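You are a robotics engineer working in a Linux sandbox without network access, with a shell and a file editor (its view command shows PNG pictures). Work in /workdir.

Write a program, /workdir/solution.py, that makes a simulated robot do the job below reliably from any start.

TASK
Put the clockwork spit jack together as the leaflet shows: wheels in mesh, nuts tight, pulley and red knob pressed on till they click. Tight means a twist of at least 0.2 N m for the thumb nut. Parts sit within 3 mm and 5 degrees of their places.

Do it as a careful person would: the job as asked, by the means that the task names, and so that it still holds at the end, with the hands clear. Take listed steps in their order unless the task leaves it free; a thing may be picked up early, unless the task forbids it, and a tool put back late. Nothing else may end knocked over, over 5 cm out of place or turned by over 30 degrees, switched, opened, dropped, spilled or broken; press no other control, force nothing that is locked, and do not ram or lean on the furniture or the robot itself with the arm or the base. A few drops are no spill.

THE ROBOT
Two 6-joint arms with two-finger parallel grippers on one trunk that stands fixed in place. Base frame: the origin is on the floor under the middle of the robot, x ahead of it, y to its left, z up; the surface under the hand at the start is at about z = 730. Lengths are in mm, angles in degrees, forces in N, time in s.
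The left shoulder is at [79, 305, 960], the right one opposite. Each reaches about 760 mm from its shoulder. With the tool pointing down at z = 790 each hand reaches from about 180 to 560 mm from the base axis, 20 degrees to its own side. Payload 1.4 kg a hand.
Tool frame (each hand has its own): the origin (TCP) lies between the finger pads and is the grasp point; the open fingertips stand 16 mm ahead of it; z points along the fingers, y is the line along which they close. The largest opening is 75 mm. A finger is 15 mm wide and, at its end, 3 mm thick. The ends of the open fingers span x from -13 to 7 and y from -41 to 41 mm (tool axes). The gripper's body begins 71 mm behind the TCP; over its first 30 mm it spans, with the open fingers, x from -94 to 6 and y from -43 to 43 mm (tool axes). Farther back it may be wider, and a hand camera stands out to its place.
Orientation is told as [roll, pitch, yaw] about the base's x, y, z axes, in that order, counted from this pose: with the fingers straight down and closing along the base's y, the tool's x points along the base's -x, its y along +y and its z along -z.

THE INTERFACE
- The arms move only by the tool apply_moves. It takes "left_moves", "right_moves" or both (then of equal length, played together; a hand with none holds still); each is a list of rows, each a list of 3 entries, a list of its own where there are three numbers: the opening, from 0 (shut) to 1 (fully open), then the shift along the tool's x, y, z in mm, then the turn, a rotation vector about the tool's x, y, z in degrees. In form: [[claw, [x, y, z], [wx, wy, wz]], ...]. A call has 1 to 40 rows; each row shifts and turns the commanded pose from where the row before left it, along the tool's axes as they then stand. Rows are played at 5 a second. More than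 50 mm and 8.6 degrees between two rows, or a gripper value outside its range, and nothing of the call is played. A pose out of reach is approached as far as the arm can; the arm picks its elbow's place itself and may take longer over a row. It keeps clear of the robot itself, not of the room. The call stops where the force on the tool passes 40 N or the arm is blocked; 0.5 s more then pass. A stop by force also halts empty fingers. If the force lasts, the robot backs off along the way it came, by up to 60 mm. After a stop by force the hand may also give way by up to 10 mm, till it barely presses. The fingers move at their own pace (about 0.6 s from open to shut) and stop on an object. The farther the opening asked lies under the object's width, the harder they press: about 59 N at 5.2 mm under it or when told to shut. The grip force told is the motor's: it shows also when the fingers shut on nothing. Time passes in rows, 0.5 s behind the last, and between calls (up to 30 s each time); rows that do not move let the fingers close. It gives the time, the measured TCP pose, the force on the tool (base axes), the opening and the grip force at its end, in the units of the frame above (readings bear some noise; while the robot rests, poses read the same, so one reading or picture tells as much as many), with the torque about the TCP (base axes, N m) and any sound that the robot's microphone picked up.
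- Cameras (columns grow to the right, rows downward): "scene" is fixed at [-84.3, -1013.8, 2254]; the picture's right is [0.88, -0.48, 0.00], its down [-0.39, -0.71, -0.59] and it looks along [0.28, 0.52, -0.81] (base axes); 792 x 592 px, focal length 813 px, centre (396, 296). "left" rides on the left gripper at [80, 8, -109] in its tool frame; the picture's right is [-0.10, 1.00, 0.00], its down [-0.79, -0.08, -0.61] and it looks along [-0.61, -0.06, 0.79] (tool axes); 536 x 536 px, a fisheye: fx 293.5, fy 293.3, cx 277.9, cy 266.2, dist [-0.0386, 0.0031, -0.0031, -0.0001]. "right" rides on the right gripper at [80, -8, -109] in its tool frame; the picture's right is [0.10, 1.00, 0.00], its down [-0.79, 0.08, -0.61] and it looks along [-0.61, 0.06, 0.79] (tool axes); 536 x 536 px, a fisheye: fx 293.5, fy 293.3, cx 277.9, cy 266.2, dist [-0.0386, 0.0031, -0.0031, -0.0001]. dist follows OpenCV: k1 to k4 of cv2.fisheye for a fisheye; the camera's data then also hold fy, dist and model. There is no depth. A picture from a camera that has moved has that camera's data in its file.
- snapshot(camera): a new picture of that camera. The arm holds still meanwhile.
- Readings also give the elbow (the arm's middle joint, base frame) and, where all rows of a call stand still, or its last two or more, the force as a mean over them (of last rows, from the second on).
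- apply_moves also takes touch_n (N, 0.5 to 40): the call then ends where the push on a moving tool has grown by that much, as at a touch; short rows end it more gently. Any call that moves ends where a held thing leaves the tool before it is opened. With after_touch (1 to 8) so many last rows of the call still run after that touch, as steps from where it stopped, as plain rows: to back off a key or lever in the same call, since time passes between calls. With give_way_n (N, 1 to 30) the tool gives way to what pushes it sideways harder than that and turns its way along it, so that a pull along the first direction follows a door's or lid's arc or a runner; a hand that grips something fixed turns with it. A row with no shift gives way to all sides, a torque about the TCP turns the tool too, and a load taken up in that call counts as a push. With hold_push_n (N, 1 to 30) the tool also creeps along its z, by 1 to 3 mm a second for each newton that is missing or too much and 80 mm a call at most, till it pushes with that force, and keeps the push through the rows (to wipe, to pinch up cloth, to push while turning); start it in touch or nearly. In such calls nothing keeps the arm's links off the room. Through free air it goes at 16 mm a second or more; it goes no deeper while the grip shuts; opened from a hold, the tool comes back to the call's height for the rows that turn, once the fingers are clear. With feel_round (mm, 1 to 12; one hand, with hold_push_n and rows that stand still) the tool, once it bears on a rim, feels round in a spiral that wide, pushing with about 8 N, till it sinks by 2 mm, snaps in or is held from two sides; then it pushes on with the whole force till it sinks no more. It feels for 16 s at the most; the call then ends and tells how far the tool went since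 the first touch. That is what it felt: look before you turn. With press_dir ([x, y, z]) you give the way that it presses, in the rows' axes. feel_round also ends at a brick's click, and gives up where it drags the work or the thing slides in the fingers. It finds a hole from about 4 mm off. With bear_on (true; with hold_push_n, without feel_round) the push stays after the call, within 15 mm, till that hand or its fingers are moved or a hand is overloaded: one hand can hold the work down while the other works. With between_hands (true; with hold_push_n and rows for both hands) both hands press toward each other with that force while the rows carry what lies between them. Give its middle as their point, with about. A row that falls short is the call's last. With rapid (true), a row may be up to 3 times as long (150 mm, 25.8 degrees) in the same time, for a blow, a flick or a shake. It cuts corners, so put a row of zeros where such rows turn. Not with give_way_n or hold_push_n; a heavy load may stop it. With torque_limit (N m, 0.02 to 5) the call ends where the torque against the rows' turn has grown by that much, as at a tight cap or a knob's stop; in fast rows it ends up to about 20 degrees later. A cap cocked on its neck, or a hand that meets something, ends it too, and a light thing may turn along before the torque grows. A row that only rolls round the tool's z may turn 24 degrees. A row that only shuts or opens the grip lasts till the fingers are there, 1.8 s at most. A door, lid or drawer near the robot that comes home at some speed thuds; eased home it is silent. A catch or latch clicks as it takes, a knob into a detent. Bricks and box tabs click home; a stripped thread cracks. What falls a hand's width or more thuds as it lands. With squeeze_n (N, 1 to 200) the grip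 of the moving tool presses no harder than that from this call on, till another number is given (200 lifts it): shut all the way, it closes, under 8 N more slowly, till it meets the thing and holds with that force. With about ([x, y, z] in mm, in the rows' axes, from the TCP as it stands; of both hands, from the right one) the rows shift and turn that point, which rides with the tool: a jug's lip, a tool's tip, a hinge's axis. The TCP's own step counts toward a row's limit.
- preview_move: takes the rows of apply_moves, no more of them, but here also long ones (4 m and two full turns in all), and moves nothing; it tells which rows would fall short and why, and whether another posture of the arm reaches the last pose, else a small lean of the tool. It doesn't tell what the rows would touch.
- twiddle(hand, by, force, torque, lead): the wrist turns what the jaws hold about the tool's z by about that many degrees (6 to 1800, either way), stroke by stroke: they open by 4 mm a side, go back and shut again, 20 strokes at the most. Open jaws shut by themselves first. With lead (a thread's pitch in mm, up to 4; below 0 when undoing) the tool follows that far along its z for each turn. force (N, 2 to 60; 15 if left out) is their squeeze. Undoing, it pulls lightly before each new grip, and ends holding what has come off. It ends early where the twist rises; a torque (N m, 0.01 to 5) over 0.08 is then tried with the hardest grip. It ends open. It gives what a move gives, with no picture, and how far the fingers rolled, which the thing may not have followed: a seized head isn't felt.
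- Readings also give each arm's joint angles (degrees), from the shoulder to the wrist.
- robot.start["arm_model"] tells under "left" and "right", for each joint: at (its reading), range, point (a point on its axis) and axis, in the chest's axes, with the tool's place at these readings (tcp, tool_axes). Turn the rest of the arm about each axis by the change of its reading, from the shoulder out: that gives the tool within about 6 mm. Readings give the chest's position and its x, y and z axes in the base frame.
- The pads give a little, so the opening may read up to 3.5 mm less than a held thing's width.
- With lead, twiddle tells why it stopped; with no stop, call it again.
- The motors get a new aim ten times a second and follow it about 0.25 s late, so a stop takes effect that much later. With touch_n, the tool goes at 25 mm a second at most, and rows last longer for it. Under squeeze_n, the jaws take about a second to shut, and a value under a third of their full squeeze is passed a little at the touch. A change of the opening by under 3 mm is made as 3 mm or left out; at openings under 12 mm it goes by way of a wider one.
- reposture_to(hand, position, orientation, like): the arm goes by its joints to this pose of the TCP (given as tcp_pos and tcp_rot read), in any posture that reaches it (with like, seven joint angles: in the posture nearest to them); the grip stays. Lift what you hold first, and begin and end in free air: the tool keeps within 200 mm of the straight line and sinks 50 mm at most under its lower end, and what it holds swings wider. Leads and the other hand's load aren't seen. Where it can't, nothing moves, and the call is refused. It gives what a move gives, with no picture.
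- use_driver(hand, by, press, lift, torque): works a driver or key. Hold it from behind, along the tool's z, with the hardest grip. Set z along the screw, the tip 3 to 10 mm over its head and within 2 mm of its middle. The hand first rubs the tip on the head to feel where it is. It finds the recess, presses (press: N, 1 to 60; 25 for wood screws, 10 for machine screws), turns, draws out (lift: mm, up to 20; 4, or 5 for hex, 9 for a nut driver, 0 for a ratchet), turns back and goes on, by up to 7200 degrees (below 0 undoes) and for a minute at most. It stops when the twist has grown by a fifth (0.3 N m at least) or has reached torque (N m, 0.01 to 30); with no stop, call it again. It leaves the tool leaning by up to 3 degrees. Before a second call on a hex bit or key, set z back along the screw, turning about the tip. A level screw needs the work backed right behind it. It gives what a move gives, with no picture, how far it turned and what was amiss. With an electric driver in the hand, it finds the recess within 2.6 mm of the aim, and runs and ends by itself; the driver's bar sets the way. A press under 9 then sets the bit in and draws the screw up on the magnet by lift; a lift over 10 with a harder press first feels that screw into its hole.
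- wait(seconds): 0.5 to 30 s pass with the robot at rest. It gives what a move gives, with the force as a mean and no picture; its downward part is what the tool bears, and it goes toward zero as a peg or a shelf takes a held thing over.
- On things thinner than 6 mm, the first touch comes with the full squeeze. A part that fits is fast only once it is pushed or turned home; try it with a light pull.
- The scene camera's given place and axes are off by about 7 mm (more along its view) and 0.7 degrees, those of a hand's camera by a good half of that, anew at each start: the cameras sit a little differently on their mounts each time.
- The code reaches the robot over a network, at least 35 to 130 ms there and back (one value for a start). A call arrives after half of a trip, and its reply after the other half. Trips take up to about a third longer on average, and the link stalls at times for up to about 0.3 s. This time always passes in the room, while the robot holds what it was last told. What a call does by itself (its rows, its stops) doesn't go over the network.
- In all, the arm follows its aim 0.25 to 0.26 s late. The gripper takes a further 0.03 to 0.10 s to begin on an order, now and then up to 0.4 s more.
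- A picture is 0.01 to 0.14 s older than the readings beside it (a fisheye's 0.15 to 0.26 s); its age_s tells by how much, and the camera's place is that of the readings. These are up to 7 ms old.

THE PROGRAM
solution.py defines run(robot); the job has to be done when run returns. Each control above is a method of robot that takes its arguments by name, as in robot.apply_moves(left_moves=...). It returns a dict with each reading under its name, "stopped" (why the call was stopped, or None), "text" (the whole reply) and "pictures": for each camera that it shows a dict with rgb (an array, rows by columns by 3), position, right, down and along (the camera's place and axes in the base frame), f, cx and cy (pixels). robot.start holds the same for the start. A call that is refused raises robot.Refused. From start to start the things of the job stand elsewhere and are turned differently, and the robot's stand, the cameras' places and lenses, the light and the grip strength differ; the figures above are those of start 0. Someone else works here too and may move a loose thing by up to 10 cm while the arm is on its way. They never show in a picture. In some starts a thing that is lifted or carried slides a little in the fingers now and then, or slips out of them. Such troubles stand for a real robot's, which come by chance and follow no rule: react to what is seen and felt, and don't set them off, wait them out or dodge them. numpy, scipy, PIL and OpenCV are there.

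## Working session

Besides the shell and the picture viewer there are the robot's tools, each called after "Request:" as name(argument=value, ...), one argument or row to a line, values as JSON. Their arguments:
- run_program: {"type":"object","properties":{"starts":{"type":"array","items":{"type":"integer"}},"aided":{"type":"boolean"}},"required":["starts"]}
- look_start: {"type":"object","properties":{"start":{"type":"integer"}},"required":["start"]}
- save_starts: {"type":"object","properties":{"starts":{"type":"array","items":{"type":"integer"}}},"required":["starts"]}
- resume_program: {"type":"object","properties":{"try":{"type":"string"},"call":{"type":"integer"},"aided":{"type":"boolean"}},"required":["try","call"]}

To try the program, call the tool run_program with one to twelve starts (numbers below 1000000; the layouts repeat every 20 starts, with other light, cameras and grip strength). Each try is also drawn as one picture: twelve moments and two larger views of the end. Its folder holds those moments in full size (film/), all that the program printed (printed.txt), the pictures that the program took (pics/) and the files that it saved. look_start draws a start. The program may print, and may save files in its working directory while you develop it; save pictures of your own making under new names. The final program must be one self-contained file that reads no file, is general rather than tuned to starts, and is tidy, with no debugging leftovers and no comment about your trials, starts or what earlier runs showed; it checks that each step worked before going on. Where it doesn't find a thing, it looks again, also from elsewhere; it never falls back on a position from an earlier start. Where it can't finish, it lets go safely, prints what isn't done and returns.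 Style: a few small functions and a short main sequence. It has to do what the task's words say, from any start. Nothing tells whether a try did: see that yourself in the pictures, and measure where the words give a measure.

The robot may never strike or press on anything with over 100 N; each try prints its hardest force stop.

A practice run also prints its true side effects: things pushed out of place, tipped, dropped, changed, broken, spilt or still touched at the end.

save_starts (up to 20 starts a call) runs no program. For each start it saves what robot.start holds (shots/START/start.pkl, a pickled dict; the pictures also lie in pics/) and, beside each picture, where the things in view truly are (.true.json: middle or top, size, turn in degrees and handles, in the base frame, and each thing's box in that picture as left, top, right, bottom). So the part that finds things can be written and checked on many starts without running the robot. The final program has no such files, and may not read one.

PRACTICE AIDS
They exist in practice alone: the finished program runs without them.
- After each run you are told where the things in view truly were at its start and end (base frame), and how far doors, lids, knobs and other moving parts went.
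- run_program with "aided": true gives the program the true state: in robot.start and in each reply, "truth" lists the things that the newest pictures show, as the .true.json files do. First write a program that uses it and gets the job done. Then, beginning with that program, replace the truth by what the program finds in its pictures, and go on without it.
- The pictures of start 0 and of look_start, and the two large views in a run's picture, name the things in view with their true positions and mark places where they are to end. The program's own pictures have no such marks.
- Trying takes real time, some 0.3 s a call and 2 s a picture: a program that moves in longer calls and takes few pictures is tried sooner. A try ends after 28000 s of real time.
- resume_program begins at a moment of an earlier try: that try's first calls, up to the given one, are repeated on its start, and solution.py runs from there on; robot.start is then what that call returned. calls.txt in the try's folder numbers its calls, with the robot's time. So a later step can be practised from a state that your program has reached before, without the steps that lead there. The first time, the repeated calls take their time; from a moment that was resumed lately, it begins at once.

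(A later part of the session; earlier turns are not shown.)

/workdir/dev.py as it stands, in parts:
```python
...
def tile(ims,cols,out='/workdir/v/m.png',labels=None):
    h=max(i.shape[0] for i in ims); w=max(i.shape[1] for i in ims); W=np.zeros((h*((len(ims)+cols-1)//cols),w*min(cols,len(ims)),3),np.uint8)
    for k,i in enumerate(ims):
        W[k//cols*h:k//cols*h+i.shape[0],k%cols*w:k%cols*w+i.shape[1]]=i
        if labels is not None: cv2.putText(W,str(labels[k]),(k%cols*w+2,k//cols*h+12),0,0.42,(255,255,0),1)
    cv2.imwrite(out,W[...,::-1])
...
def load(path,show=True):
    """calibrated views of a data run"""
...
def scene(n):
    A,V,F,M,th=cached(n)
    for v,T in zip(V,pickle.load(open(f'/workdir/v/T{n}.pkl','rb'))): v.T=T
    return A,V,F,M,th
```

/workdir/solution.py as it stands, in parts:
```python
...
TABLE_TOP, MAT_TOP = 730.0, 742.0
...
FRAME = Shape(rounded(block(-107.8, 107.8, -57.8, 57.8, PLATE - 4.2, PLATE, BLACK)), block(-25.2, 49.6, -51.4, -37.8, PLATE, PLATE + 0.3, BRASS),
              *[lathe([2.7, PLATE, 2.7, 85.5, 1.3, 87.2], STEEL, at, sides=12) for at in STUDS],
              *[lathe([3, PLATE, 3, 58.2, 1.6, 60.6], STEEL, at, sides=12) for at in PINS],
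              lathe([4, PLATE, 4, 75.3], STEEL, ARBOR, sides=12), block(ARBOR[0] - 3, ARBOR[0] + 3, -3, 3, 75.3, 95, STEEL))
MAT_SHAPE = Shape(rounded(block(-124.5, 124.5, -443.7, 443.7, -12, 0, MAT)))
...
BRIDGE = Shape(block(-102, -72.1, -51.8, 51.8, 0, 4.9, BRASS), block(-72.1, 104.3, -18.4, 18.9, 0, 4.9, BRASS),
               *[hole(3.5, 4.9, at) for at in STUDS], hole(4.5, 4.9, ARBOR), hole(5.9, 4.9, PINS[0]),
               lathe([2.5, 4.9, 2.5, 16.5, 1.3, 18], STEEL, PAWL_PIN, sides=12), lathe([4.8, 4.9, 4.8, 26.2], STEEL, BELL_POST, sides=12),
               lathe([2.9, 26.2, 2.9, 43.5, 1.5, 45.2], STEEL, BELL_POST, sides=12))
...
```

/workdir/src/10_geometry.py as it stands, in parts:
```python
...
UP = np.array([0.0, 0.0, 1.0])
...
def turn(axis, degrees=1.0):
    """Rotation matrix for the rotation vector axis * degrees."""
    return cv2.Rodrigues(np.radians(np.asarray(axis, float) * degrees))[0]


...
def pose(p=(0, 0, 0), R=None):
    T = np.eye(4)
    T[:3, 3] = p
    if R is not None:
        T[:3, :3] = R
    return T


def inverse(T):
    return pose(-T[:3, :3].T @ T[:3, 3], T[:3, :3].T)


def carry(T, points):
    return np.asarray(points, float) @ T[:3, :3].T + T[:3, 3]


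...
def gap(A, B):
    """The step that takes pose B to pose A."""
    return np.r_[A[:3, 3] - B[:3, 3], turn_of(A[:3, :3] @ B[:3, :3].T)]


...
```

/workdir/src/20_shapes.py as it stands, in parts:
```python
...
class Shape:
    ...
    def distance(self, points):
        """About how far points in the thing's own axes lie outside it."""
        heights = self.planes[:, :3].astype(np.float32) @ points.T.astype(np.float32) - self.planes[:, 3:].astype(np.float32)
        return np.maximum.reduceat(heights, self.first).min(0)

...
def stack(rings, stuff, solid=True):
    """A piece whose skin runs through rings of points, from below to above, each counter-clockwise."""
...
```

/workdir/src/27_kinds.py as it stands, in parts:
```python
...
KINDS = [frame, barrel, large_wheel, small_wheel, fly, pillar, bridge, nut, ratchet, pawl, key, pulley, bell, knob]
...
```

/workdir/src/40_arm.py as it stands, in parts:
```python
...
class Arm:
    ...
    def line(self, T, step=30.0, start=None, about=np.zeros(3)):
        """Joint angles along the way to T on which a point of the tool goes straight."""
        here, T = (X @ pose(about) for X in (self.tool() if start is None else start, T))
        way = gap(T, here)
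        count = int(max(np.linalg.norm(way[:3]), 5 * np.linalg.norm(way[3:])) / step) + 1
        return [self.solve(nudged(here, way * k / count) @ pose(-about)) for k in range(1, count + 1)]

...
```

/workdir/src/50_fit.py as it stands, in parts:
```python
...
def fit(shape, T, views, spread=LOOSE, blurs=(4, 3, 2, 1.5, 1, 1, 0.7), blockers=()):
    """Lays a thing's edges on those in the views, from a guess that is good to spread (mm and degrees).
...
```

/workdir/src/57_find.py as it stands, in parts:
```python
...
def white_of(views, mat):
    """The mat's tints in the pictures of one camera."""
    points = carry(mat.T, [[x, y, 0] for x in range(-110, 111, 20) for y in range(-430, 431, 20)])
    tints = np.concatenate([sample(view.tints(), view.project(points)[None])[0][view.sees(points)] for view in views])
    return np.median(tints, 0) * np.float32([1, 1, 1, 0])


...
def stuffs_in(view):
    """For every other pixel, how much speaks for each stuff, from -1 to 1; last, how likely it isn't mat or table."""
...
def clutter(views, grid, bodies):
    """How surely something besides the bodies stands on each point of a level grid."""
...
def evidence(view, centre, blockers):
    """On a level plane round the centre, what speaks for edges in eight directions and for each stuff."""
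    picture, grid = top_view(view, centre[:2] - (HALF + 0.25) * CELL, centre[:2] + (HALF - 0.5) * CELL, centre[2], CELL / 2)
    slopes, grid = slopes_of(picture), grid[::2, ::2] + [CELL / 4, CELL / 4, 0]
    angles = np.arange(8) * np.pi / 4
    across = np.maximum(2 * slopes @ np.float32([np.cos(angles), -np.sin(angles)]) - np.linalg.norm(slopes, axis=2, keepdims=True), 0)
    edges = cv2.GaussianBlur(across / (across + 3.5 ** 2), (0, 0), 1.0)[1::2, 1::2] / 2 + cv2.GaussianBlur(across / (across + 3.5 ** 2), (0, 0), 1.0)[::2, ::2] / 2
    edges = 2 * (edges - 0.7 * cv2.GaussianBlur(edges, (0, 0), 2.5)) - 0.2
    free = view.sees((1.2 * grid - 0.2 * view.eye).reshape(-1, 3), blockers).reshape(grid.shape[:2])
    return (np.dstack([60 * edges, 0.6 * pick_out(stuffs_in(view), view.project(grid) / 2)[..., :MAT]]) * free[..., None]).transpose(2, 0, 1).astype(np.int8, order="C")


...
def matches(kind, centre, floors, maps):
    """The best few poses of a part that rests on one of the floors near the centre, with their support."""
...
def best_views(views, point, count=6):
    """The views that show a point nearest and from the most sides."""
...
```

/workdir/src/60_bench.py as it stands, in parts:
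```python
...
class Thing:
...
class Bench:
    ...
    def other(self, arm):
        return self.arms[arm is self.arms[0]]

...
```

```bash
cd /workdir; cat dev.py build.py t/common.py t/data2.py t/e5.py t/e6.py
```

```text
import glob,pickle,sys,json,time
import numpy as np,cv2
np.set_printoptions(precision=2,suppress=True,linewidth=200)
import os
try: os.remove("/workdir/v/m.png")
except OSError: pass
for _f in sorted(glob.glob('/workdir/src/[0-8]*.py')): exec(compile(open(_f).read(),_f,'exec'))
def crop(v,c,half=50,scale=5,things=(),blockers=(),gamma=0.75,aspect=1.0,dots=True):
    """upright pinhole crop around world point c with model edges drawn"""
    c=np.array(c,float); z=unit(c-v.eye); x=unit(np.cross(z,UP)) if abs(z[2])<0.97 else unit(np.cross(z,-v.T[:3,1])*-1); y=np.cross(z,x)
    H=int(2*half*scale); W=int(H*aspect)
    a,b=np.meshgrid((np.arange(W)-W/2)/scale,(np.arange(H)-H/2)/scale)
    im=cv2.remap(v.rgb,v.project(c+a[...,None]*x+b[...,None]*y).astype(np.float32),None,cv2.INTER_CUBIC)
    im=(255*(im/255)**gamma).astype(np.uint8); L=np.linalg.norm(c-v.eye)
    for k,(s,T) in enumerate(things):
        P=v.trace(s,T,[t for j,t in enumerate(things) if j!=k]+list(blockers),2.0)[0]-v.eye
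        for p in P:
            u=int(round((p@x/(p@z)*L*scale+W/2))); w=int(round((p@y/(p@z)*L*scale+H/2)))
            if 0<=u<W-1 and 0<=w<H-1: im[w:w+(2 if scale>3 else 1),u:u+(2 if scale>3 else 1)]=[(0,255,0),(255,0,255),(0,255,255),(255,0,0)][k%4]
    return im
def tile(ims,cols,out='/workdir/v/m.png',labels=None):
    h=max(i.shape[0] for i in ims); w=max(i.shape[1] for i in ims); W=np.zeros((h*((len(ims)+cols-1)//cols),w*min(cols,len(ims)),3),np.uint8)
    for k,i in enumerate(ims):
        W[k//cols*h:k//cols*h+i.shape[0],k%cols*w:k%cols*w+i.shape[1]]=i
        if labels is not None: cv2.putText(W,str(labels[k]),(k%cols*w+2,k//cols*h+12),0,0.42,(255,255,0),1)
    cv2.imwrite(out,W[...,::-1])
def edge_ids(shape,T,eye,spacing):
    a,b,n1,n2=shape.edges.transpose(1,0,2); look=carry(inverse(T),eye)-a
    one,two=(look*n1).sum(1)>0,(look*n2).sum(1)>0; ids=np.nonzero((one!=two)|(shape.sharp&one))[0]
    ends=np.cumsum(np.linalg.norm(np.cross((b-a)[ids],unit(look[ids])),axis=1)); at=np.arange(spacing/2,ends[-1],spacing); i=np.searchsorted(ends,at)
    return ids[i],1-(ends[i]-at)/np.diff(np.r_[0,ends])[i]
def fit_dims(make,x,obs,blurs=(2,1.5,1,1,.7,.7,.7),prior=2.0,free=None,cams=False):
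    """make(x)->Shape ; obs: list of [T, [views], dof(6)] ; fits x and each T (and view poses if cams)"""
    x=np.array(x,float); x0=x.copy(); n=len(x); free=np.arange(n) if free is None else np.array(free)
    for blur in blurs:
        m=len(free); cache={}
        def shapes(key):
            if key not in cache:
                mk=(lambda y:make(y)) if key is None else (lambda y:make(y,key))
                S=mk(x); cache[key]=S,[(mk(x+0.01*np.eye(n)[j]).edges[:,:2]-S.edges[:,:2])*100 for j in free]
            return cache[key]
        groups=[(o,[v]) for o in obs for v in o[1]] if cams else [(o,o[1]) for o in obs]
        Hs=np.eye(m)/prior**2; gs=(x0-x)[free]/prior**2; back=[]; tot=[0,0]
        for o,vs in groups:
            T=o[0]; H=np.zeros((m+6,m+6)); g=np.zeros(m+6)
            for v in vs:
                S,dS=shapes(getattr(v,'key',None))
                size=np.linalg.norm(carry(T,S.middle)-v.eye)/v.focal[0]; ids,sh=edge_ids(S,T,v.eye,2*size)
                P=carry(T,S.edges[ids,0]*(1-sh[:,None])+S.edges[ids,1]*sh[:,None]); ok=v.sees(P,[(S,T)]+list(o[3] if len(o)>3 else []))
                if getattr(v,'ok',None) is not None: ok&=sample(v.ok,v.project(P)[None])[0]>250
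                if ok.sum()<8: continue
                ids,sh=ids[ok],sh[ok]; P=P[ok]; al=unit(S.edges[ids,1]-S.edges[ids,0])@T[:3,:3].T
                px=v.project(P); rt=v.project(P+0.01*np.eye(3)[:,None])*100-px*100; nr=unit(np.einsum('kni,nk->ni',rt,al))[:,::-1]*[1,-1]; rt=np.einsum('kni,ni->nk',rt,nr)
                off,cl=v.edges_near(px,nr,int(3*blur+1)); od=cl*np.exp(-.5*(off/blur)**2); w=od.sum(1)/(od.sum(1)+.25); ms=(od*off).sum(1)/(od.sum(1)+1e-9)
                Jd=np.array([(((d[ids,0]*(1-sh[:,None])+d[ids,1]*sh[:,None])@T[:3,:3].T)*rt).sum(1) for d in dS]).reshape(m,len(ids)).T
                J=np.c_[Jd,rt,np.radians(np.cross(P-T[:3,3],rt))]; sc=J.T*w/(2*blur)**2; H+=sc@J; g+=sc@ms; tot[0]+=od.max(1).sum(); tot[1]+=len(P)
            H[m:,m:]+=np.diag(1/np.array(o[2],float)**2); Hi=np.linalg.inv(H[m:,m:])
            Hs+=H[:m,:m]-H[:m,m:]@Hi@H[m:,:m]; gs+=g[:m]-H[:m,m:]@Hi@g[m:]; back.append((o,vs,Hi,H[m:,:m],g[m:]))
        dx=np.linalg.solve(Hs,gs); x[free]+=dx
        for o,vs,Hi,B,g in back:
            T2=nudged(o[0],Hi@(g-B@dx))
            if cams: vs[0].T=o[0]@inverse(T2)@vs[0].T
            else: o[0]=T2
    print('score',tot[0]/tot[1],'sd',np.sqrt(np.diag(np.linalg.inv(Hs))))
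    return x
class Fake:
    def __init__(s,start): s.start=start
def arms_of(start): return {s:Arm(Fake(start),s) for s in ('left','right')}
def gridim(im,u0,v0,sc,step=10,su=1,sv=1):
    im=im.copy()
    for k in range(-300,301,step):
        u=int((k-u0)*sc*su); v=int((k-v0)*sc*sv)
        if 0<=u<im.shape[1]: im[::3,u]=(0,255,0); cv2.putText(im,str(k),(u+1,10),0,0.35,(0,255,255),1)
        if 0<=v<im.shape[0]: im[v,::3]=(0,255,0); cv2.putText(im,str(k),(1,v-1),0,0.35,(0,255,255),1)
    return im

def load(path,show=True):
    """calibrated views of a data run"""
    st,log=pickle.load(open(path+'/log.pkl','rb')); A=arms_of(st)
    for l in log: l['v']=A[l['side']].own(View(l['pic']),l['q'],l['width'])
    for side,a in A.items(): find_mount(a,[l['v'] for l in log if l['tag']=='claw' and l['side']==side])
    S=[]; V=[l['v'] for l in log if l['tag']=='frame']
    for v in V:
        v.arm.own(v,v.q,v.width); T,sc,H=find_frame(v)
        if sc>.45: S.append((v,inverse(v.T)@T,H))
    for it in range(3):
        F,m,sd=calibrate(list(A.values()),S); old={s[0]:s[1] for s in S}; R=[sight(v.arm.own(v,v.q,v.width),[F]+([v.T@old[v]] if v in old else [])) for v in V]; S=[r[0] for r in R if r[1]>.45]
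    F,m,sd=calibrate(list(A.values()),S)
    if show: print(path,F[:3,3],turn_of(F)[2:],[(t['centre'],t['yaw']) for t in st['truth'] if 'frame' in t['name']],'\n',m,np.array([r[1] for r in R]),'\n',A['left'].fault,A['right'].fault)
    for l in log: A[l['side']].own(l['v'],l['q'],l['width'])
    return st,log,A,F,S
def truthW(st,F):
    t=[t for t in st['truth'] if 'frame' in t['name']][0]; return F@inverse(pose([*t['centre'][:2],742],turn(UP,t['yaw'])))
def partviews(runs=('009_start3','009_start13','008_start3','008_start13','008_start12','008_start8')):
    f='/workdir/v/pv.pkl'; out=[]
    for r in runs:
        st,log,A,F,S=load('/workdir/runs/'+r,False); W=truthW(st,F)
        for t in st['truth']:
            c=carry(W,t['centre']); vs=sorted([l['v'] for l in log if l['v'].sees(c[None])[0] and l['v'].inside(l['v'].project(c),25)],key=lambda v:np.linalg.norm(v.eye-c))
            out.append(dict(run=r,name=t['name'],c=c,yaw=t['yaw']+heading(W[:3,0]),tilt=t.get('tilt',0),views=vs,t=t))
    return out
def load2(path):
    """raw views of a data2 run"""
    st,log=pickle.load(open(path+'/log2.pkl','rb')); A=arms_of(st)
    fs=[f for f in sorted(glob.glob(path+'/pics/*.png')) if '/000_' not in f]; assert len(fs)==len(log)
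    for l,f in zip(log,fs):
        p=dict(st['pictures'][l['side']]); p['rgb']=cv2.imread(f)[...,::-1].copy()
        l['v']=A[l['side']].own(View(p),l['q'],l['width'])
    return st,log,A
def calib2(path):
    st,log,A=load2(path)
    for side,a in A.items(): find_mount(a,[l['v'] for l in log if l['tag']=='claw' and l['side']==side])
    V=[l['v'] for l in log if l['tag']=='frame']; fr=Thing(FRAME,None,frame); S=[]
    R=[(v,*find_frame(v.arm.own(v,v.q,v.width))) for v in V]; R=[r for r in R if r[2]>.45]
    way=unit(sum(r[1][:3,0]*r[2] for r in R)); R=[r for r in R if r[1][:3,0]@way>.9]; fr.T=level(R[0][1],742)
    calibrate(list(A.values()),[Sighting(v,fr,inverse(v.T)@T,H) for v,T,sc,H in R])
    for l in log: A[l['side']].own(l['v'],l['q'],l['width'])
    m=calibrate(list(A.values()),sightings_of(fr,V))
    for l in log: A[l['side']].own(l['v'],l['q'],l['width'])
    return st,log,A,fr
NAMES={'spring barrel':barrel,'large wheel':large_wheel,'small wheel':small_wheel,'fan fly':fly,'steel pillar':pillar,'brass bridge':bridge,'ratchet':ratchet,'steel pawl':pawl,'winding key':key,'bronze bell':bell,'thumb nut':nut,'boxwood pulley':pulley,'bell knob':knob,'jack frame':frame}
def rundir(n): return sorted(glob.glob(f'/workdir/runs/02[678]_start{n}'))[-1]
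def truth_of(st,log):
    out=[]
    for th in [st['truth']]+[l['truth'] for l in log]:
        for t in th:
            if t['name'] in NAMES and not any(o['name']==t['name'] and np.linalg.norm(np.subtract(o['centre'],t['centre']))<5 for o in out): out.append(t)
    return out
def cached(n,redo=False):
    """views calibrated on frame and mat; truth in the calibrated world"""
    f=f'/workdir/v/C{n}.pkl'
    if redo or not os.path.exists(f):
        st,log,A,fr=calib2(rundir(n)); V=[l['v'] for l in log if l['tag']!='claw']; mat=Thing(MAT_SHAPE,find_mat(V,fr.T[:3,3])[0])
        for it in range(2):
            m=calibrate(list(A.values()),sightings_of(fr,[v for v in V if np.linalg.norm(v.eye-fr.middle)<400])+sightings_of(mat,V,[fr.body]))
            for l in log: A[l['side']].own(l['v'],l['q'],l['width'])
        print(n,len(m),np.percentile(m,[25,50,75,90]),flush=True)
        pickle.dump(({k:(a.fault,a.mount_seen) for k,a in A.items()},fr.T,mat.T),open(f,'wb'))
    st,log,A=load2(rundir(n)); F,frT,matT=pickle.load(open(f,'rb'))
    for k,a in A.items(): a.fault,a.mount_seen=F[k]
    V=[A[l['side']].own(l['v'],l['q'],l['width']) for l in log if l['tag']!='claw']; th=truth_of(st,log)
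    t=[t for t in th if 'frame' in t['name']][0]; R=matT[:3,:3]; W=pose(frT[:3,3]-R@[*t['centre'][:2],742],R); W[2,3]=0
    for t in th: t['c']=carry(W,t['centre']); t['kind']=NAMES[t['name']]; t['yaw']+=heading(W[:3,0])
    return A,V,frT,matT,th
def scene(n):
    A,V,F,M,th=cached(n)
    for v,T in zip(V,pickle.load(open(f'/workdir/v/T{n}.pkl','rb'))): v.T=T
    return A,V,F,M,th
#!/usr/bin/env python3
"""build.py [test.py] : concatenates src (and a test's run) into solution.py"""
import glob,sys
parts=[open(f).read().strip('\n') for f in sorted(glob.glob('/workdir/src/*.py'))]
parts+=[open(f).read() for f in sys.argv[1:]]
open('/workdir/solution.py','w').write('\n\n\n'.join(parts)+'\n')
import pickle,time,sys,io,glob,traceback
np.set_printoptions(precision=1,suppress=True,linewidth=200)
G=globals()
class Rec:
    def __init__(s,robot,n=0): s.r=robot; s.start=robot.start; s.Refused=robot.Refused; s.n=n; s.f=open('log.txt','w',buffering=1); s.truth=robot.start.get('truth') or []; G['LOG']=s
    def say(s,*a): print(f'[{s.n}]',*a,file=s.f)
    def __getattr__(s,name):
        def call(**k):
            r=getattr(s.r,name)(**k); s.n+=name!='preview_move'
            if r.get('truth'): s.truth=r['truth']
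            if name!='snapshot':
                side=k.get('hand') or ('left' if 'left_moves' in k else 'right'); o={a:b for a,b in k.items() if 'moves' not in a}
                extra=[l for l in r['text'].split('\n') if l and 'joints allow' not in l and not l.startswith(('left_','right_','clock','chest','truth'))]
                s.say(name[:5],side[0],len(k.get(side+'_moves',[])),o or '',r.get(side+'_tcp_pos'),'F',r.get(side+'_wrist_force'),'M',r.get(side+'_torque'),'w',r.get(side+'_gripper_width'),r.get(side+'_gripper_force'),' | '.join(extra)[:400])
            return r
        return call
def say(*a): LOG.say('##',*a)
class Pk(pickle.Pickler):
    def persistent_id(s,o):
        if isinstance(o,(Rec,)): return 'LOG'
        if isinstance(o,(type,Shape)) or type(o).__name__=='Kind':
            for k,v in G.items():
                if v is o: return k
class Upk(pickle.Unpickler):
    def persistent_load(s,k): return G[k]
def keep(name,o):
    if hasattr(o,'known'): o.known=(None,None)
    Pk(open(f'{name}.pk','wb')).dump((LOG.n,o)); say('checkpoint',name)
def back(robot,path):
    Rec(robot); LOG.n,o=Upk(open(path,'rb')).load(); return o
def tp(p,pitch,yaw,roll=0): return pose(p,turn(UP,yaw)@turn([0,1,0],-pitch)@turn(UP,roll)@FINGERS_DOWN)
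def viewpose(a,target,dist,pitch,side=0,roll=0,off=8):
    az=heading(np.array(target)-a.base)+side
    T=tp([0,0,0],pitch,az,roll); d=T[:3,:3]@[-np.sin(np.radians(off)),0,np.cos(np.radians(off))]
    T[:3,3]=np.array(target)-d*dist-T[:3,:3]@a.lens[:3,3]
    return T
NAMES={'spring barrel':barrel,'large wheel':large_wheel,'small wheel':small_wheel,'fan fly':fly,'steel pillar':pillar,'brass bridge':bridge,'ratchet':ratchet,'steel pawl':pawl,'winding key':key,'bronze bell':bell,'thumb nut':nut,'boxwood pulley':pulley,'bell knob':knob}
def absorb(B,th):
    for t in th:
        k=NAMES.get(t['name'])
        if k is None or any(x.kind is k and np.linalg.norm(x.middle-carry(B.W,t['centre']))<12 for x in B.things): continue
        R=turn(UP,t['yaw']); B.things.append(Thing(k.shape,B.W@pose(t['centre']-R@k.shape.middle,R),k)); B.things[-1].tilt=t.get('tilt',0)
def setup(robot):
    B=Bench(Rec(robot)); th=robot.start['truth']; t=[t for t in th if t['name']=='jack frame'][0]; c=np.array(t['centre'],float); F0=pose([*c[:2],MAT_TOP],turn(UP,t['yaw']))
    br=[t for t in th if 'bridge' in t['name']][0]['centre']; B.mat.T=pose([br[0]-41,br[1]+324,MAT_TOP]); B.W=np.eye(4); absorb(B,th)
    B.frame=Thing(FRAME,F0,frame); B.things.append(B.frame); V=[]; S=[]
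    for a in B.arms: B.park(a)
    for a in B.arms:
        B.go(a,tp([470,a.base[1]*1.1,900],10,0)); vs=[a.look()]; absorb(B,LOG.truth); a.grip(15); vs.append(a.look()); find_mount(a,vs); n=0
        for dist,pitch,side,roll in [(300,15,0,0),(230,40,20,0),(260,20,0,-50),(330,45,0,50),(230,35,-25,30),(400,20,0,0),(260,55,0,-30),(380,60,20,10),(220,50,-20,-10),(300,35,0,-40),(350,35,-20,60),(250,5,0,40),(420,45,-10,0),(300,60,-20,20)]:
            T=viewpose(a,c-[0,0,20],dist,pitch,side,roll,14)
            if n>=6 or a.ease(T[None])[0]<6 or B.relief().hand_room(T[None],20)[0]<15: continue
            B.go(a,T); V.append(a.look()); n+=1; absorb(B,LOG.truth)
        B.park(a)
    for v in V:
        T,sc,H=find_frame(v.arm.own(v,v.q,v.width))
        if sc>.45: S.append((v,inverse(v.T)@T,H))
    for it in range(3):
        F,m,sd=calibrate(B.arms,S); old={x[0]:x[1] for x in S}; R=[sight(v.arm.own(v,v.q,v.width),[F]+([v.T@old[v]] if v in old else [])) for v in V]; S=[r[0] for r in R if r[1]>.45]
    F,m,sd=calibrate(B.arms,S); B.W=F@inverse(F0); B.mat.T=B.W@B.mat.T; say('calib',m,len(B.things))
    for t in B.things: t.T=B.W@t.T
    return B
_note=Arm.note; WR=[]
def note(s,r):
    _note(s,r)
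    if hasattr(s,'aim'): s._r=(s.q,np.r_[s.force,r[s.side+'_torque']])
Arm.note=note
_play=Arm.play
def play(s,aims,*a,**k):
    q0=s.q; r=_play(s,aims,*a,**k); WR.append((s.side,q0,aims[-1],s.q,s._r[1],s.rates(s.q)[1],s.effort(s.q),r,k)); pickle.dump(WR,open('wr.pk','wb')); return r
Arm.play=play
def snap(v,c,half,things,name):
    c=np.array(c,float); z=unit(c-v.eye); x=unit(np.cross(z,UP)) if abs(z[2])<0.97 else unit(np.cross(v.T[:3,1],z)); y=np.cross(z,x); scale=200/half
    a,b=np.meshgrid((np.arange(400)-200)/scale,(np.arange(400)-200)/scale); im=cv2.remap(v.rgb,v.project(c+a[...,None]*x+b[...,None]*y).astype(np.float32),None,cv2.INTER_CUBIC)
    im=(255*(im/255)**.65).astype(np.uint8); L=np.linalg.norm(c-v.eye)
    for k,(s,T) in enumerate(things):
        for p in v.trace(s,T,[t for j,t in enumerate(things) if j!=k],2.5)[0]-v.eye:
            u=int(round(p@x/(p@z)*L*scale+200)); w=int(round(p@y/(p@z)*L*scale+200))
            if 0<=u<399 and 0<=w<399: im[w:w+2,u:u+2]=[(0,255,0),(255,0,255),(0,255,255),(255,0,0)][k%4]
    cv2.putText(im,f'{LOG.n} {name}',(2,14),0,.5,(255,255,0),1); G['NS']=G.get('NS',0)+1; cv2.imwrite(f'x{NS:03d}.jpg',im[...,::-1])
def run(robot):
    B=Bench(Rec(robot)); log=[]
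    B.things.append(Thing(Shape(block(250,700,-700,700,730,840,MAT)),pose()))
    def rec(tag,v):
        log.append(dict(tag=tag,side=v.arm.side,q=v.q,width=v.width,n=LOG.n,truth=LOG.truth)); return v
    V=[]
    for a in B.arms:
        s=np.sign(a.base[1]); v=rec('claw',B.look_at(a,np.array([540,s*60,742]),np.array([-170,s*120,290]))); a.grip(15); v2=rec('claw',a.look()); find_mount(a,[v,v2]); V.append(a.own(v,v.q,v.width))
    F,sc,_=max((find_frame(v) for v in V),key=lambda b:b[1]); say('frame',sc,F[:3,3]); c=F[:3,3]; V=[]
    for a in B.arms:
        s=np.sign(a.base[1]); B.park(B.other(a))
        for off,roll in [((-120,120,250),-60),((-220,0,200),0),((-100,-60,260),60),((-40,200,230),60),((-200,150,330),-30),((-60,40,240),-90)]:
            try: V.append(rec('frame',B.look_at(a,c+[0,0,20],np.array(off)*[1,s,1],roll*s)))
            except Stuck as e: say(e)
    S=[]
    for v in V:
        T,sc,H=find_frame(v.arm.own(v,v.q,v.width))
        if sc>.45: S.append((v,inverse(v.T)@T,H))
    F,m,sd=calibrate(B.arms,S); say('calib',m); B.mat.T,sc,_=find_mat([v.arm.own(v,v.q,v.width) for v in V],F[:3,3]); c=B.mat.T[:3,3]; say('mat',c,sc)
    for a in B.arms[::-1]:
        s=np.sign(a.base[1]); B.park(B.other(a))
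        for k,(y,x) in enumerate([(70,-100),(70,60),(250,60),(250,-100),(430,-100),(430,60)]):
            for dy in (-100,100)[::1-2*(k%2)]:
                try: rec('survey',B.look_at(a,np.array([c[0]+x,c[1]+s*y,742]),np.array([-60 if dy*x>0 else 20,s*dy,215])))
                except Stuck as e: say(e)
    st={k:v for k,v in robot.start.items()}
    pickle.dump((st,log),open('log2.pkl','wb'))
def goals_of(B,seat): return [seat_pose(B.frame.T,seat,y) for y in seat.yaws]
def spots_of(B,thing): return lambda:[free_spot(B,np.array([320,y]),np.array([50,50]),thing) for y in (270,-270)]
def refresh(B):
    for t in B.things: t.kind=[k for k in KINDS if k.name==t.kind.name][0]
def fetch(B,seat):
    th=min([t for t in B.things if t.kind is seat.kind and not t.seat],key=lambda t:getattr(t,'tilt',0))
    while True:
        m=plan(B,th,goals_of(B,seat),seat.lead+9,spots_of(B,th)); a=m.arm; say('plan',th.kind.name,a.side,round(m.cost,1),m.final,m.grasp.T[:3,2],m.grasp.T[:3,3])
        held=pick(B,th,m)
        if m.final: break
        put_down(B,th,m,held)
    held,goal=hover(B,a,th,held,m.end,seat.lead); return a,th,held,goal
def done(B,a,th,held,goal,seat):
    say('end',gap(a.tool()@held,goal)); let_go(B,a,th,held,30); th.seat=seat; th.T=seat_pose(B.frame.T,seat,heading((inverse(B.frame.T)@th.T)[:3,0]) if len(th.kind.spins)>1 else seat.yaws[0])
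    v=a.look(); snap(v,th.middle,max(45,th.shape.radius+10),[th.body],'done')
def probe(a,held,tip,deep=-7):
    for wish in [(0,0),(2,0),(0,2),(-2,0),(0,-2),(1,1),(4,0)]:
        steer(a,held,tip,[*wish,4]); a.settle(pose([*wish,3])@tip@inverse(held),1.0,held[:3,3],2)
        at=steer(a,held,tip,[*wish,deep],2); say('tap',wish,at,a.force)
def tru(a,n): a.look(); say([(t['name'],t['foot_top_z'],t['tilt']) for t in LOG.truth if n in t['name']])
def press(a,th,held,goal,at):
    for f in (3,6,10,14,18,22,26,30):
        bear(a,th,held,f); at=steer(a,held,goal,[*at[:2],at[2]-1]); say('press',f,at,a.force,a.reply.get('sound'))
        if 'heard' in a.reply['text']: break
    bear(a,th,held); at=steer(a,held,goal,at); say(at,a.force); at2=steer(a,held,goal,at+3*UP); say('pull',at2,a.force); steer(a,held,goal,at)
def run(robot):
    B=back(robot,'/workdir/runs/023_start13/s14.pk'); refresh(B)
    seat=SEATS[15]; a,th,held,goal=fetch(B,seat._replace(lead=37)); probe(a,held,raised(goal,seat.lead),-5)
    at=tap_in(a,held,raised(goal,seat.lead)); at=steer(a,held,goal,[*at[:2],-4]); say(at,a.force); done(B,a,th,held,goal,seat); keep('s15',B); tru(a,'bell')
    seat=SEATS[16]; a,th,held,goal=fetch(B,seat); keep('hov',(B,a,th,held,goal)); probe(a,held,raised(goal,seat.lead))
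    at=tap_in(a,held,raised(goal,seat.lead+1)); press(a,th,held,goal,at+(seat.lead+1)*UP); done(B,a,th,held,goal,seat); tru(a,'l')
```

```bash
cd /workdir; export OMP_NUM_THREADS=1 OPENBLAS_NUM_THREADS=1
python3 - <<'E'
import re
s=open('src/57_find.py').read()
s=s.replace("edges = cv2.GaussianBlur(across / (across + 3.5 ** 2), (0, 0), 1.0)[1::2, 1::2] / 2 + cv2.GaussianBlur(across / (across + 3.5 ** 2), (0, 0), 1.0)[::2, ::2] / 2",
"edges = cv2.resize(cv2.GaussianBlur(across / (across + 3.5 ** 2), (0, 0), 0.9), grid.shape[:2], interpolation=cv2.INTER_AREA)")
open('src/57_find.py','w').write(s)
E
cat > _s.py <<'E'
exec(open('dev.py').read())
for n in range(int(sys.argv[1]),20,2):
    t0=time.time()
    A,V,F,M,th=scene(n); mat=Thing(MAT_SHAPE,M)
    for a in A.values(): a.white=white_of([v for v in V if v.arm is a][-6:],mat)
    grid=carry(M,np.stack(np.meshgrid(np.arange(-260,171,3.),np.arange(-570,571,3.),[0],indexing='ij'),-1)[:,:,0])
    Br=M@pose(np.add(BLOCKS,[0,1.15,0]),turn(UP,-90)); Br=Br@pose(-BRIDGE.middle*[1,1,0])
    h=clutter(V,grid,[mat.body,(FRAME,F),(BRIDGE,Br)])
    pickle.dump((h,grid),open(f'v/H{n}.pkl','wb')); stuffs_in.cache_clear()
    print(n,time.time()-t0,flush=True)
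E
python3 _s.py 0 & python3 _s.py 1; wait
cat > _t.py <<'E'
exec(open('dev.py').read())
ims=[]
for n in range(20):
    h,grid=pickle.load(open(f'v/H{n}.pkl','rb')); 
    im=cv2.applyColorMap((np.clip(h,0,1)*255).astype(np.uint8),cv2.COLORMAP_JET)[...,::-1].copy()
    ims.append(im[::-1,::-1])
tile(ims,4,labels=range(20))
E
python3 _t.py
```

```text
0 5.439935684204102
1 5.528119802474976
2 5.169968605041504
3 5.132652759552002
4 5.019116640090942
5 5.305821895599365
6 5.262541055679321
7 5.150985479354858
8 5.359822034835815
9 5.16031813621521
10 5.160295724868774
11 5.213222503662109
12 5.510936737060547
13 5.449069023132324
14 5.339999198913574
15 5.377203702926636
17 4.831246376037598
16 5.0825035572052
19 4.976360321044922
18 4.925769805908203
```

View /workdir/v/m.png

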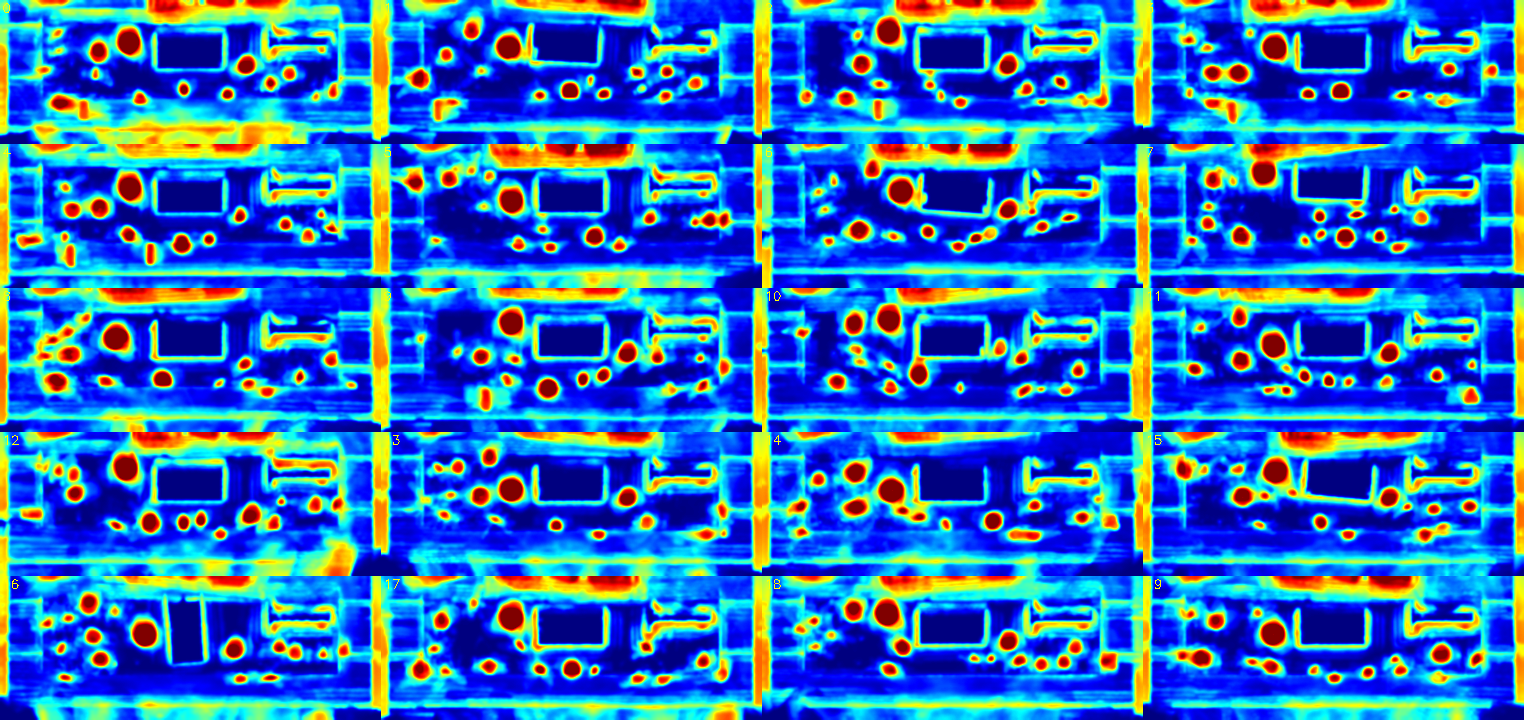

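```bash
cd /workdir; export OMP_NUM_THREADS=1 OPENBLAS_NUM_THREADS=1
cat > _s.py <<'E'
exec(open('dev.py').read())
PARTS=[k for k in KINDS if k not in (frame,bridge)]
for n in range(int(sys.argv[1]),20,2):
    t0=time.time()
    A,V,F,M,th=scene(n); mat=Thing(MAT_SHAPE,M)
    for a in A.values(): a.white=white_of([v for v in V if v.arm is a][-6:],mat)
    h,grid=pickle.load(open(f'v/H{n}.pkl','rb'))
    Br=M@pose(np.add(BLOCKS,[0,1.15,0]),turn(UP,-90)); Br=Br@pose(-BRIDGE.middle*[1,1,0])
    T,sc,_=fit(BRIDGE,Br,best_views(V,Br[:3,3],8),np.array([5,5,.5,.2,.2,3])); print(n,'bridge',round(sc,2),gap(T,Br)); Br=T
    bodies=[(FRAME,F),(BRIDGE,Br)]
    loc=carry(inverse(M),grid)
    pk=(h==cv2.dilate(h,np.ones((7,7))))&(h>.42)&(loc[...,0]<135)&(loc[...,0]>-235)&(abs(loc[...,1])<530)
    out=[]
    for c,hh in zip(grid[pk],h[pk]):
        l=carry(inverse(M),c); d=np.max(np.abs(l[:2])-[124,440]); floors=[z for z,ok in ((MAT_TOP,d<25),(TABLE_TOP,d>-35)) if ok]
        c=c+[0,0,13]; near=min(s.distance(carry(inverse(T),c+np.outer([-6,0,3],UP))).min() for s,T in bodies)
        if near<9: out.append((c,hh,near,None)); continue
        maps=[(v,evidence(v,c,bodies)) for v in best_views(V,c)]
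        out.append((c,hh,near,{k.name:matches(k,c,floors,maps) for k in PARTS} if maps else None))
    pickle.dump((out,Br),open(f'v/P{n}.pkl','wb')); stuffs_in.cache_clear()
    print(n,len(out),sum(o[3] is not None for o in out),time.time()-t0,flush=True)
E
(python3 _s.py 0 > v/o0.txt 2>&1 & python3 _s.py 1 > v/o1.txt 2>&1; wait); cat v/o0.txt v/o1.txt
```

```text
Still running in the background as job /tmp/bash_jobs.1000/19d7efb96ee4 (pid 5410).
```

```bash
cd /workdir; cat v/o0.txt v/o1.txt | sort -n | paste - - ; cat > _t.py <<'E'
exec(open('dev.py').read())
for n in range(20):
    A,V,F,M,th=scene(n); out,Br=pickle.load(open(f'v/P{n}.pkl','rb')); line=[]
    for t in th:
        if t['kind'] in (frame,bridge): continue
        k=t['kind']; c=[(o[3][k.name][1][0],o[1],np.linalg.norm((carry(o[3][k.name][0][0],k.shape.middle)-t['c'])[:2]),o) for o in out if o[3]]
        good=[x for x in c if x[2]<7]
        if not good: line.append(f"\n   MISS {k.name} {t['c']} T{t.get('tilt',0)} near={min(x[2] for x in c):.0f}"); continue
        g=max(good,key=lambda x:x[0]); other=max((v[1][0],kk) for kk,v in g[3][3].items() if kk!=k.name)
        line.append(f"{k.name.split()[-1][:4]} {g[0]:.0f}/{g[1]:.2f}"+(f"(!{other[1][:5]} {other[0]:.0f})" if other[0]>.85*g[0] else ''))
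    print(n,' '.join(line))
E
python3 _t.py
```

```text
0 77 63 86.41883111000061	0 bridge 0.57 [ 0.37 -1.53 -0.22 -0.41  0.23  0.05]
1 66 51 71.63020944595337	1 bridge 0.51 [ 0.43 -2.2  -0.59 -0.14  0.1  -0.02]
2 75 59 82.42278146743774	2 bridge 0.5 [ 0.55 -2.46 -0.59 -0.24  0.16 -0.06]
3 73 53 70.233145236969	3 bridge 0.54 [ 0.28 -2.13 -0.36 -0.25  0.2  -0.08]
4 75 62 99.70836973190308	4 bridge 0.58 [ 0.01 -1.78 -0.13 -0.17  0.08 -0.03]
5 71 55 85.6552746295929	5 bridge 0.43 [ 0.43 -2.06 -0.48 -0.26  0.29  0.03]
6 75 56 95.86750078201294	6 bridge 0.54 [-0.01 -1.99 -0.48 -0.18  0.11 -0.11]
7 73 54 87.56980204582214	7 bridge 0.55 [-0.03 -2.13 -0.13 -0.12  0.13 -0.04]
8 77 57 96.61898612976074	8 bridge 0.62 [-0.08 -1.78 -0.07 -0.27  0.07 -0.07]
9 68 48 87.43523406982422	9 bridge 0.48 [-0.27 -2.17  0.02 -0.18  0.31 -0.1 ]
10 71 51 82.52871346473694	10 bridge 0.49 [ 0.09 -2.09 -0.22 -0.27  0.16 -0.04]
11 68 54 93.38702988624573	11 bridge 0.48 [ 0.09 -1.64 -0.26 -0.15  0.31  0.04]
12 71 57 98.05395150184631	12 bridge 0.5 [ 0.41 -2.5  -0.57 -0.17  0.27 -0.02]
13 65 46 78.99677681922913	13 bridge 0.55 [ 0.05 -2.36 -0.22 -0.17 -0.03 -0.07]
14 66 48 78.01059818267822	14 bridge 0.52 [-0.07 -2.01 -0.58 -0.04  0.05 -0.08]
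15 76 55 92.46984696388245	15 bridge 0.53 [-0.33 -1.92 -0.25 -0.22  0.04 -0.01]
16 67 48 83.13376879692078	16 bridge 0.46 [ 0.31 -2.19 -0.46 -0.27  0.32 -0.1 ]
17 67 50 85.65816450119019	17 bridge 0.52 [ 0.44 -2.33 -0.63 -0.11  0.22 -0.08]
18 79 57 97.50548362731934	18 bridge 0.56 [ 0.29 -2.07 -0.31 -0.15  0.07 -0.01]
19 66 50 84.04378414154053	19 bridge 0.5 [ 0.05 -2.04 -0.59 -0.14  0.19 -0.04]
0 barr 306/1.21 whee 222/1.14 whee 94/1.12 fly 149/0.85 pill 154/0.69 pill 163/0.80 pill 95/0.85 ratc 61/0.93 pawl 109/0.84 key 211/1.10 bell 243/1.19 nut 129/1.09 nut 111/0.91 nut 150/1.13 pull 180/0.88 knob 58/0.78
1 barr 293/1.22 whee 93/1.10 whee 163/1.00 fly 131/1.01 
   MISS pillar [357.83 579.81 736.82] T90 near=10 pill 111/0.89 pill 152/0.75 ratc 68/0.90 pawl 89/0.81 key 172/1.09 bell 246/1.22 nut 125/1.03 nut 89/0.95 nut 138/1.07
2 barr 368/1.20 whee 186/1.04 whee 150/0.99 fly 166/0.90 pill 123/0.90 pill 154/0.78 pill 111/0.85 ratc 73/0.89 pawl 63/0.82 key 152/1.10 bell 217/1.18 nut 128/0.90 nut 85/0.87 nut 127/0.93
3 barr 357/1.22 whee 151/1.15 whee 159/1.11 fly 175/0.95 pill 164/0.81 pill 151/0.74 pill 56/0.86(!pawl 58) ratc 55/0.93 pawl 84/0.80 key 122/1.02 bell 241/1.21 nut 129/0.97 nut 113/1.11 nut 97/0.88
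4 barr 338/1.21 whee 171/1.08 whee 136/1.00 fly 107/0.98 
   MISS pillar [433.58  47.34 736.99] T90 near=8 pill 175/0.82 pill 118/0.87 ratc 120/1.08 pawl 92/0.86 key 125/1.01 bell 192/1.17 nut 135/1.05 nut 124/1.07 nut 131/1.01 pull 146/0.88 knob 67/0.86
5 barr 290/1.19 whee 151/1.10 whee 148/1.04 fly 157/0.80 pill 123/0.83 pill 131/0.70 pill 131/0.85 ratc 73/0.90 pawl 98/0.82 key 105/1.02 bell 216/1.21 nut 51/0.97 nut 120/0.97 nut 106/1.08 pull 61/0.91
6 barr 232/1.22 whee 180/1.16 whee 137/1.04 fly 144/0.88 pill 156/0.87 pill 147/0.78 pill 133/0.77 ratc 85/1.07 pawl 81/0.81 key 120/1.06 bell 201/1.18 nut 129/0.97 nut 127/1.12 nut 132/0.98
7 barr 283/1.18 whee 153/1.11 whee 157/1.08 fly 163/0.92 pill 148/0.74 pill 180/0.84 pill 110/0.89 ratc 97/0.96 pawl 90/0.93 key 118/1.12 bell 276/1.19 nut 54/0.90 nut 138/1.10 nut 128/1.06
8 barr 344/1.20 whee 146/1.12 whee 142/1.05 fly 167/0.99 pill 153/0.93 pill 136/0.93 pill 169/0.87 ratc 116/0.95 pawl 95/0.80 key 181/1.07 bell 278/1.22 nut 125/1.00 nut 120/0.98 nut 111/0.90 pull 153/0.95
9 barr 270/1.20 whee 121/1.20 whee 145/1.08 fly 166/0.92 pill 164/0.73 pill 116/0.73 
   MISS pillar [333.39 381.37 736.98] T90 near=12 ratc 109/1.10 pawl 82/0.88 key 117/1.02 bell 228/1.18 nut 141/1.15 nut 81/0.87 nut 121/1.02 pull 90/0.62 knob 62/0.87
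10 barr 198/1.19 whee 162/1.16 whee 149/1.06 fly 108/0.94 pill 127/0.85 pill 155/0.84 pill 147/0.77 ratc 97/0.89 pawl 75/0.79 key 148/1.00 bell 247/1.21 nut 88/0.86 nut 136/1.03 nut 127/0.99 pull 140/0.87
11 barr 248/1.20 whee 226/1.14 whee 176/1.05 fly 184/0.84 pill 141/0.89 pill 129/0.77 pill 119/1.03 ratc 142/1.03 pawl 71/0.89 key 141/0.87 bell 211/1.19 nut 142/1.12 nut 138/1.16 nut 124/1.01
12 barr 325/1.20 whee 194/1.19 whee 140/1.12 fly 168/0.92 pill 147/1.00 pill 100/0.90 pill 143/0.75 ratc 91/1.14 pawl 69/0.90 key 132/1.01 bell 211/1.18 nut 109/0.90 nut 106/0.95 nut 143/1.14
13 barr 345/1.20 whee 135/1.07 whee 154/1.10 fly 165/0.91 pill 141/0.84 pill 130/0.65 pill 177/0.80 ratc 100/0.90 pawl 101/0.85 key 112/0.91 bell 236/1.18 nut 95/0.91 nut 116/0.94 nut 131/1.12 pull 171/0.85
14 barr 256/1.17 whee 154/1.16 whee 164/1.19 fly 105/1.08 pill 68/0.95 pill 157/1.04 pill 151/1.05 ratc 103/0.95 pawl 90/0.89 key 144/0.84 bell 252/1.19 nut 128/0.98 nut 110/0.92 nut 108/1.01 knob 57/0.75
15 barr 280/1.19 whee 147/1.12 whee 101/1.08 fly 179/0.93 pill 165/0.84 pill 117/0.88 pill 154/0.78 ratc 103/1.09 pawl 88/0.82 key 154/0.99 bell 224/1.20 nut 136/0.96 nut 128/0.92 nut 114/1.01 pull 137/0.81 knob 71/0.90
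16 barr 247/1.24 whee 173/1.12 whee 140/1.13 fly 177/0.96 pill 109/0.96 pill 163/0.89 pill 154/0.76 ratc 81/0.98 pawl 103/0.87 key 98/1.01 bell 201/1.19 nut 121/1.02 nut 63/0.90 nut 54/0.90
17 barr 277/1.21 whee 142/1.07 whee 167/1.07 fly 166/1.14 pill 167/0.81 pill 138/0.90 pill 143/0.90 ratc 101/1.00 pawl 81/0.90 key 156/1.11 bell 245/1.22 nut 84/0.92 nut 88/0.87 nut 110/1.02 pull 72/0.86
18 barr 252/1.21 whee 162/1.15 whee 142/1.14 fly 166/0.96 pill 152/0.75 pill 96/0.83 pill 149/0.80 ratc 68/1.00 pawl 83/0.85 key 135/1.02 bell 238/1.19 nut 121/1.01 nut 123/0.99 nut 125/0.94 pull 171/0.92
19 barr 313/1.19 whee 176/1.15 whee 173/1.09 fly 189/0.92 pill 163/0.82 pill 169/0.91 pill 88/1.00 ratc 79/1.00 pawl 92/0.84 key 153/1.09 bell 230/1.11 nut 114/0.93 nut 139/1.03 nut 97/0.99 pull 93/0.66
```

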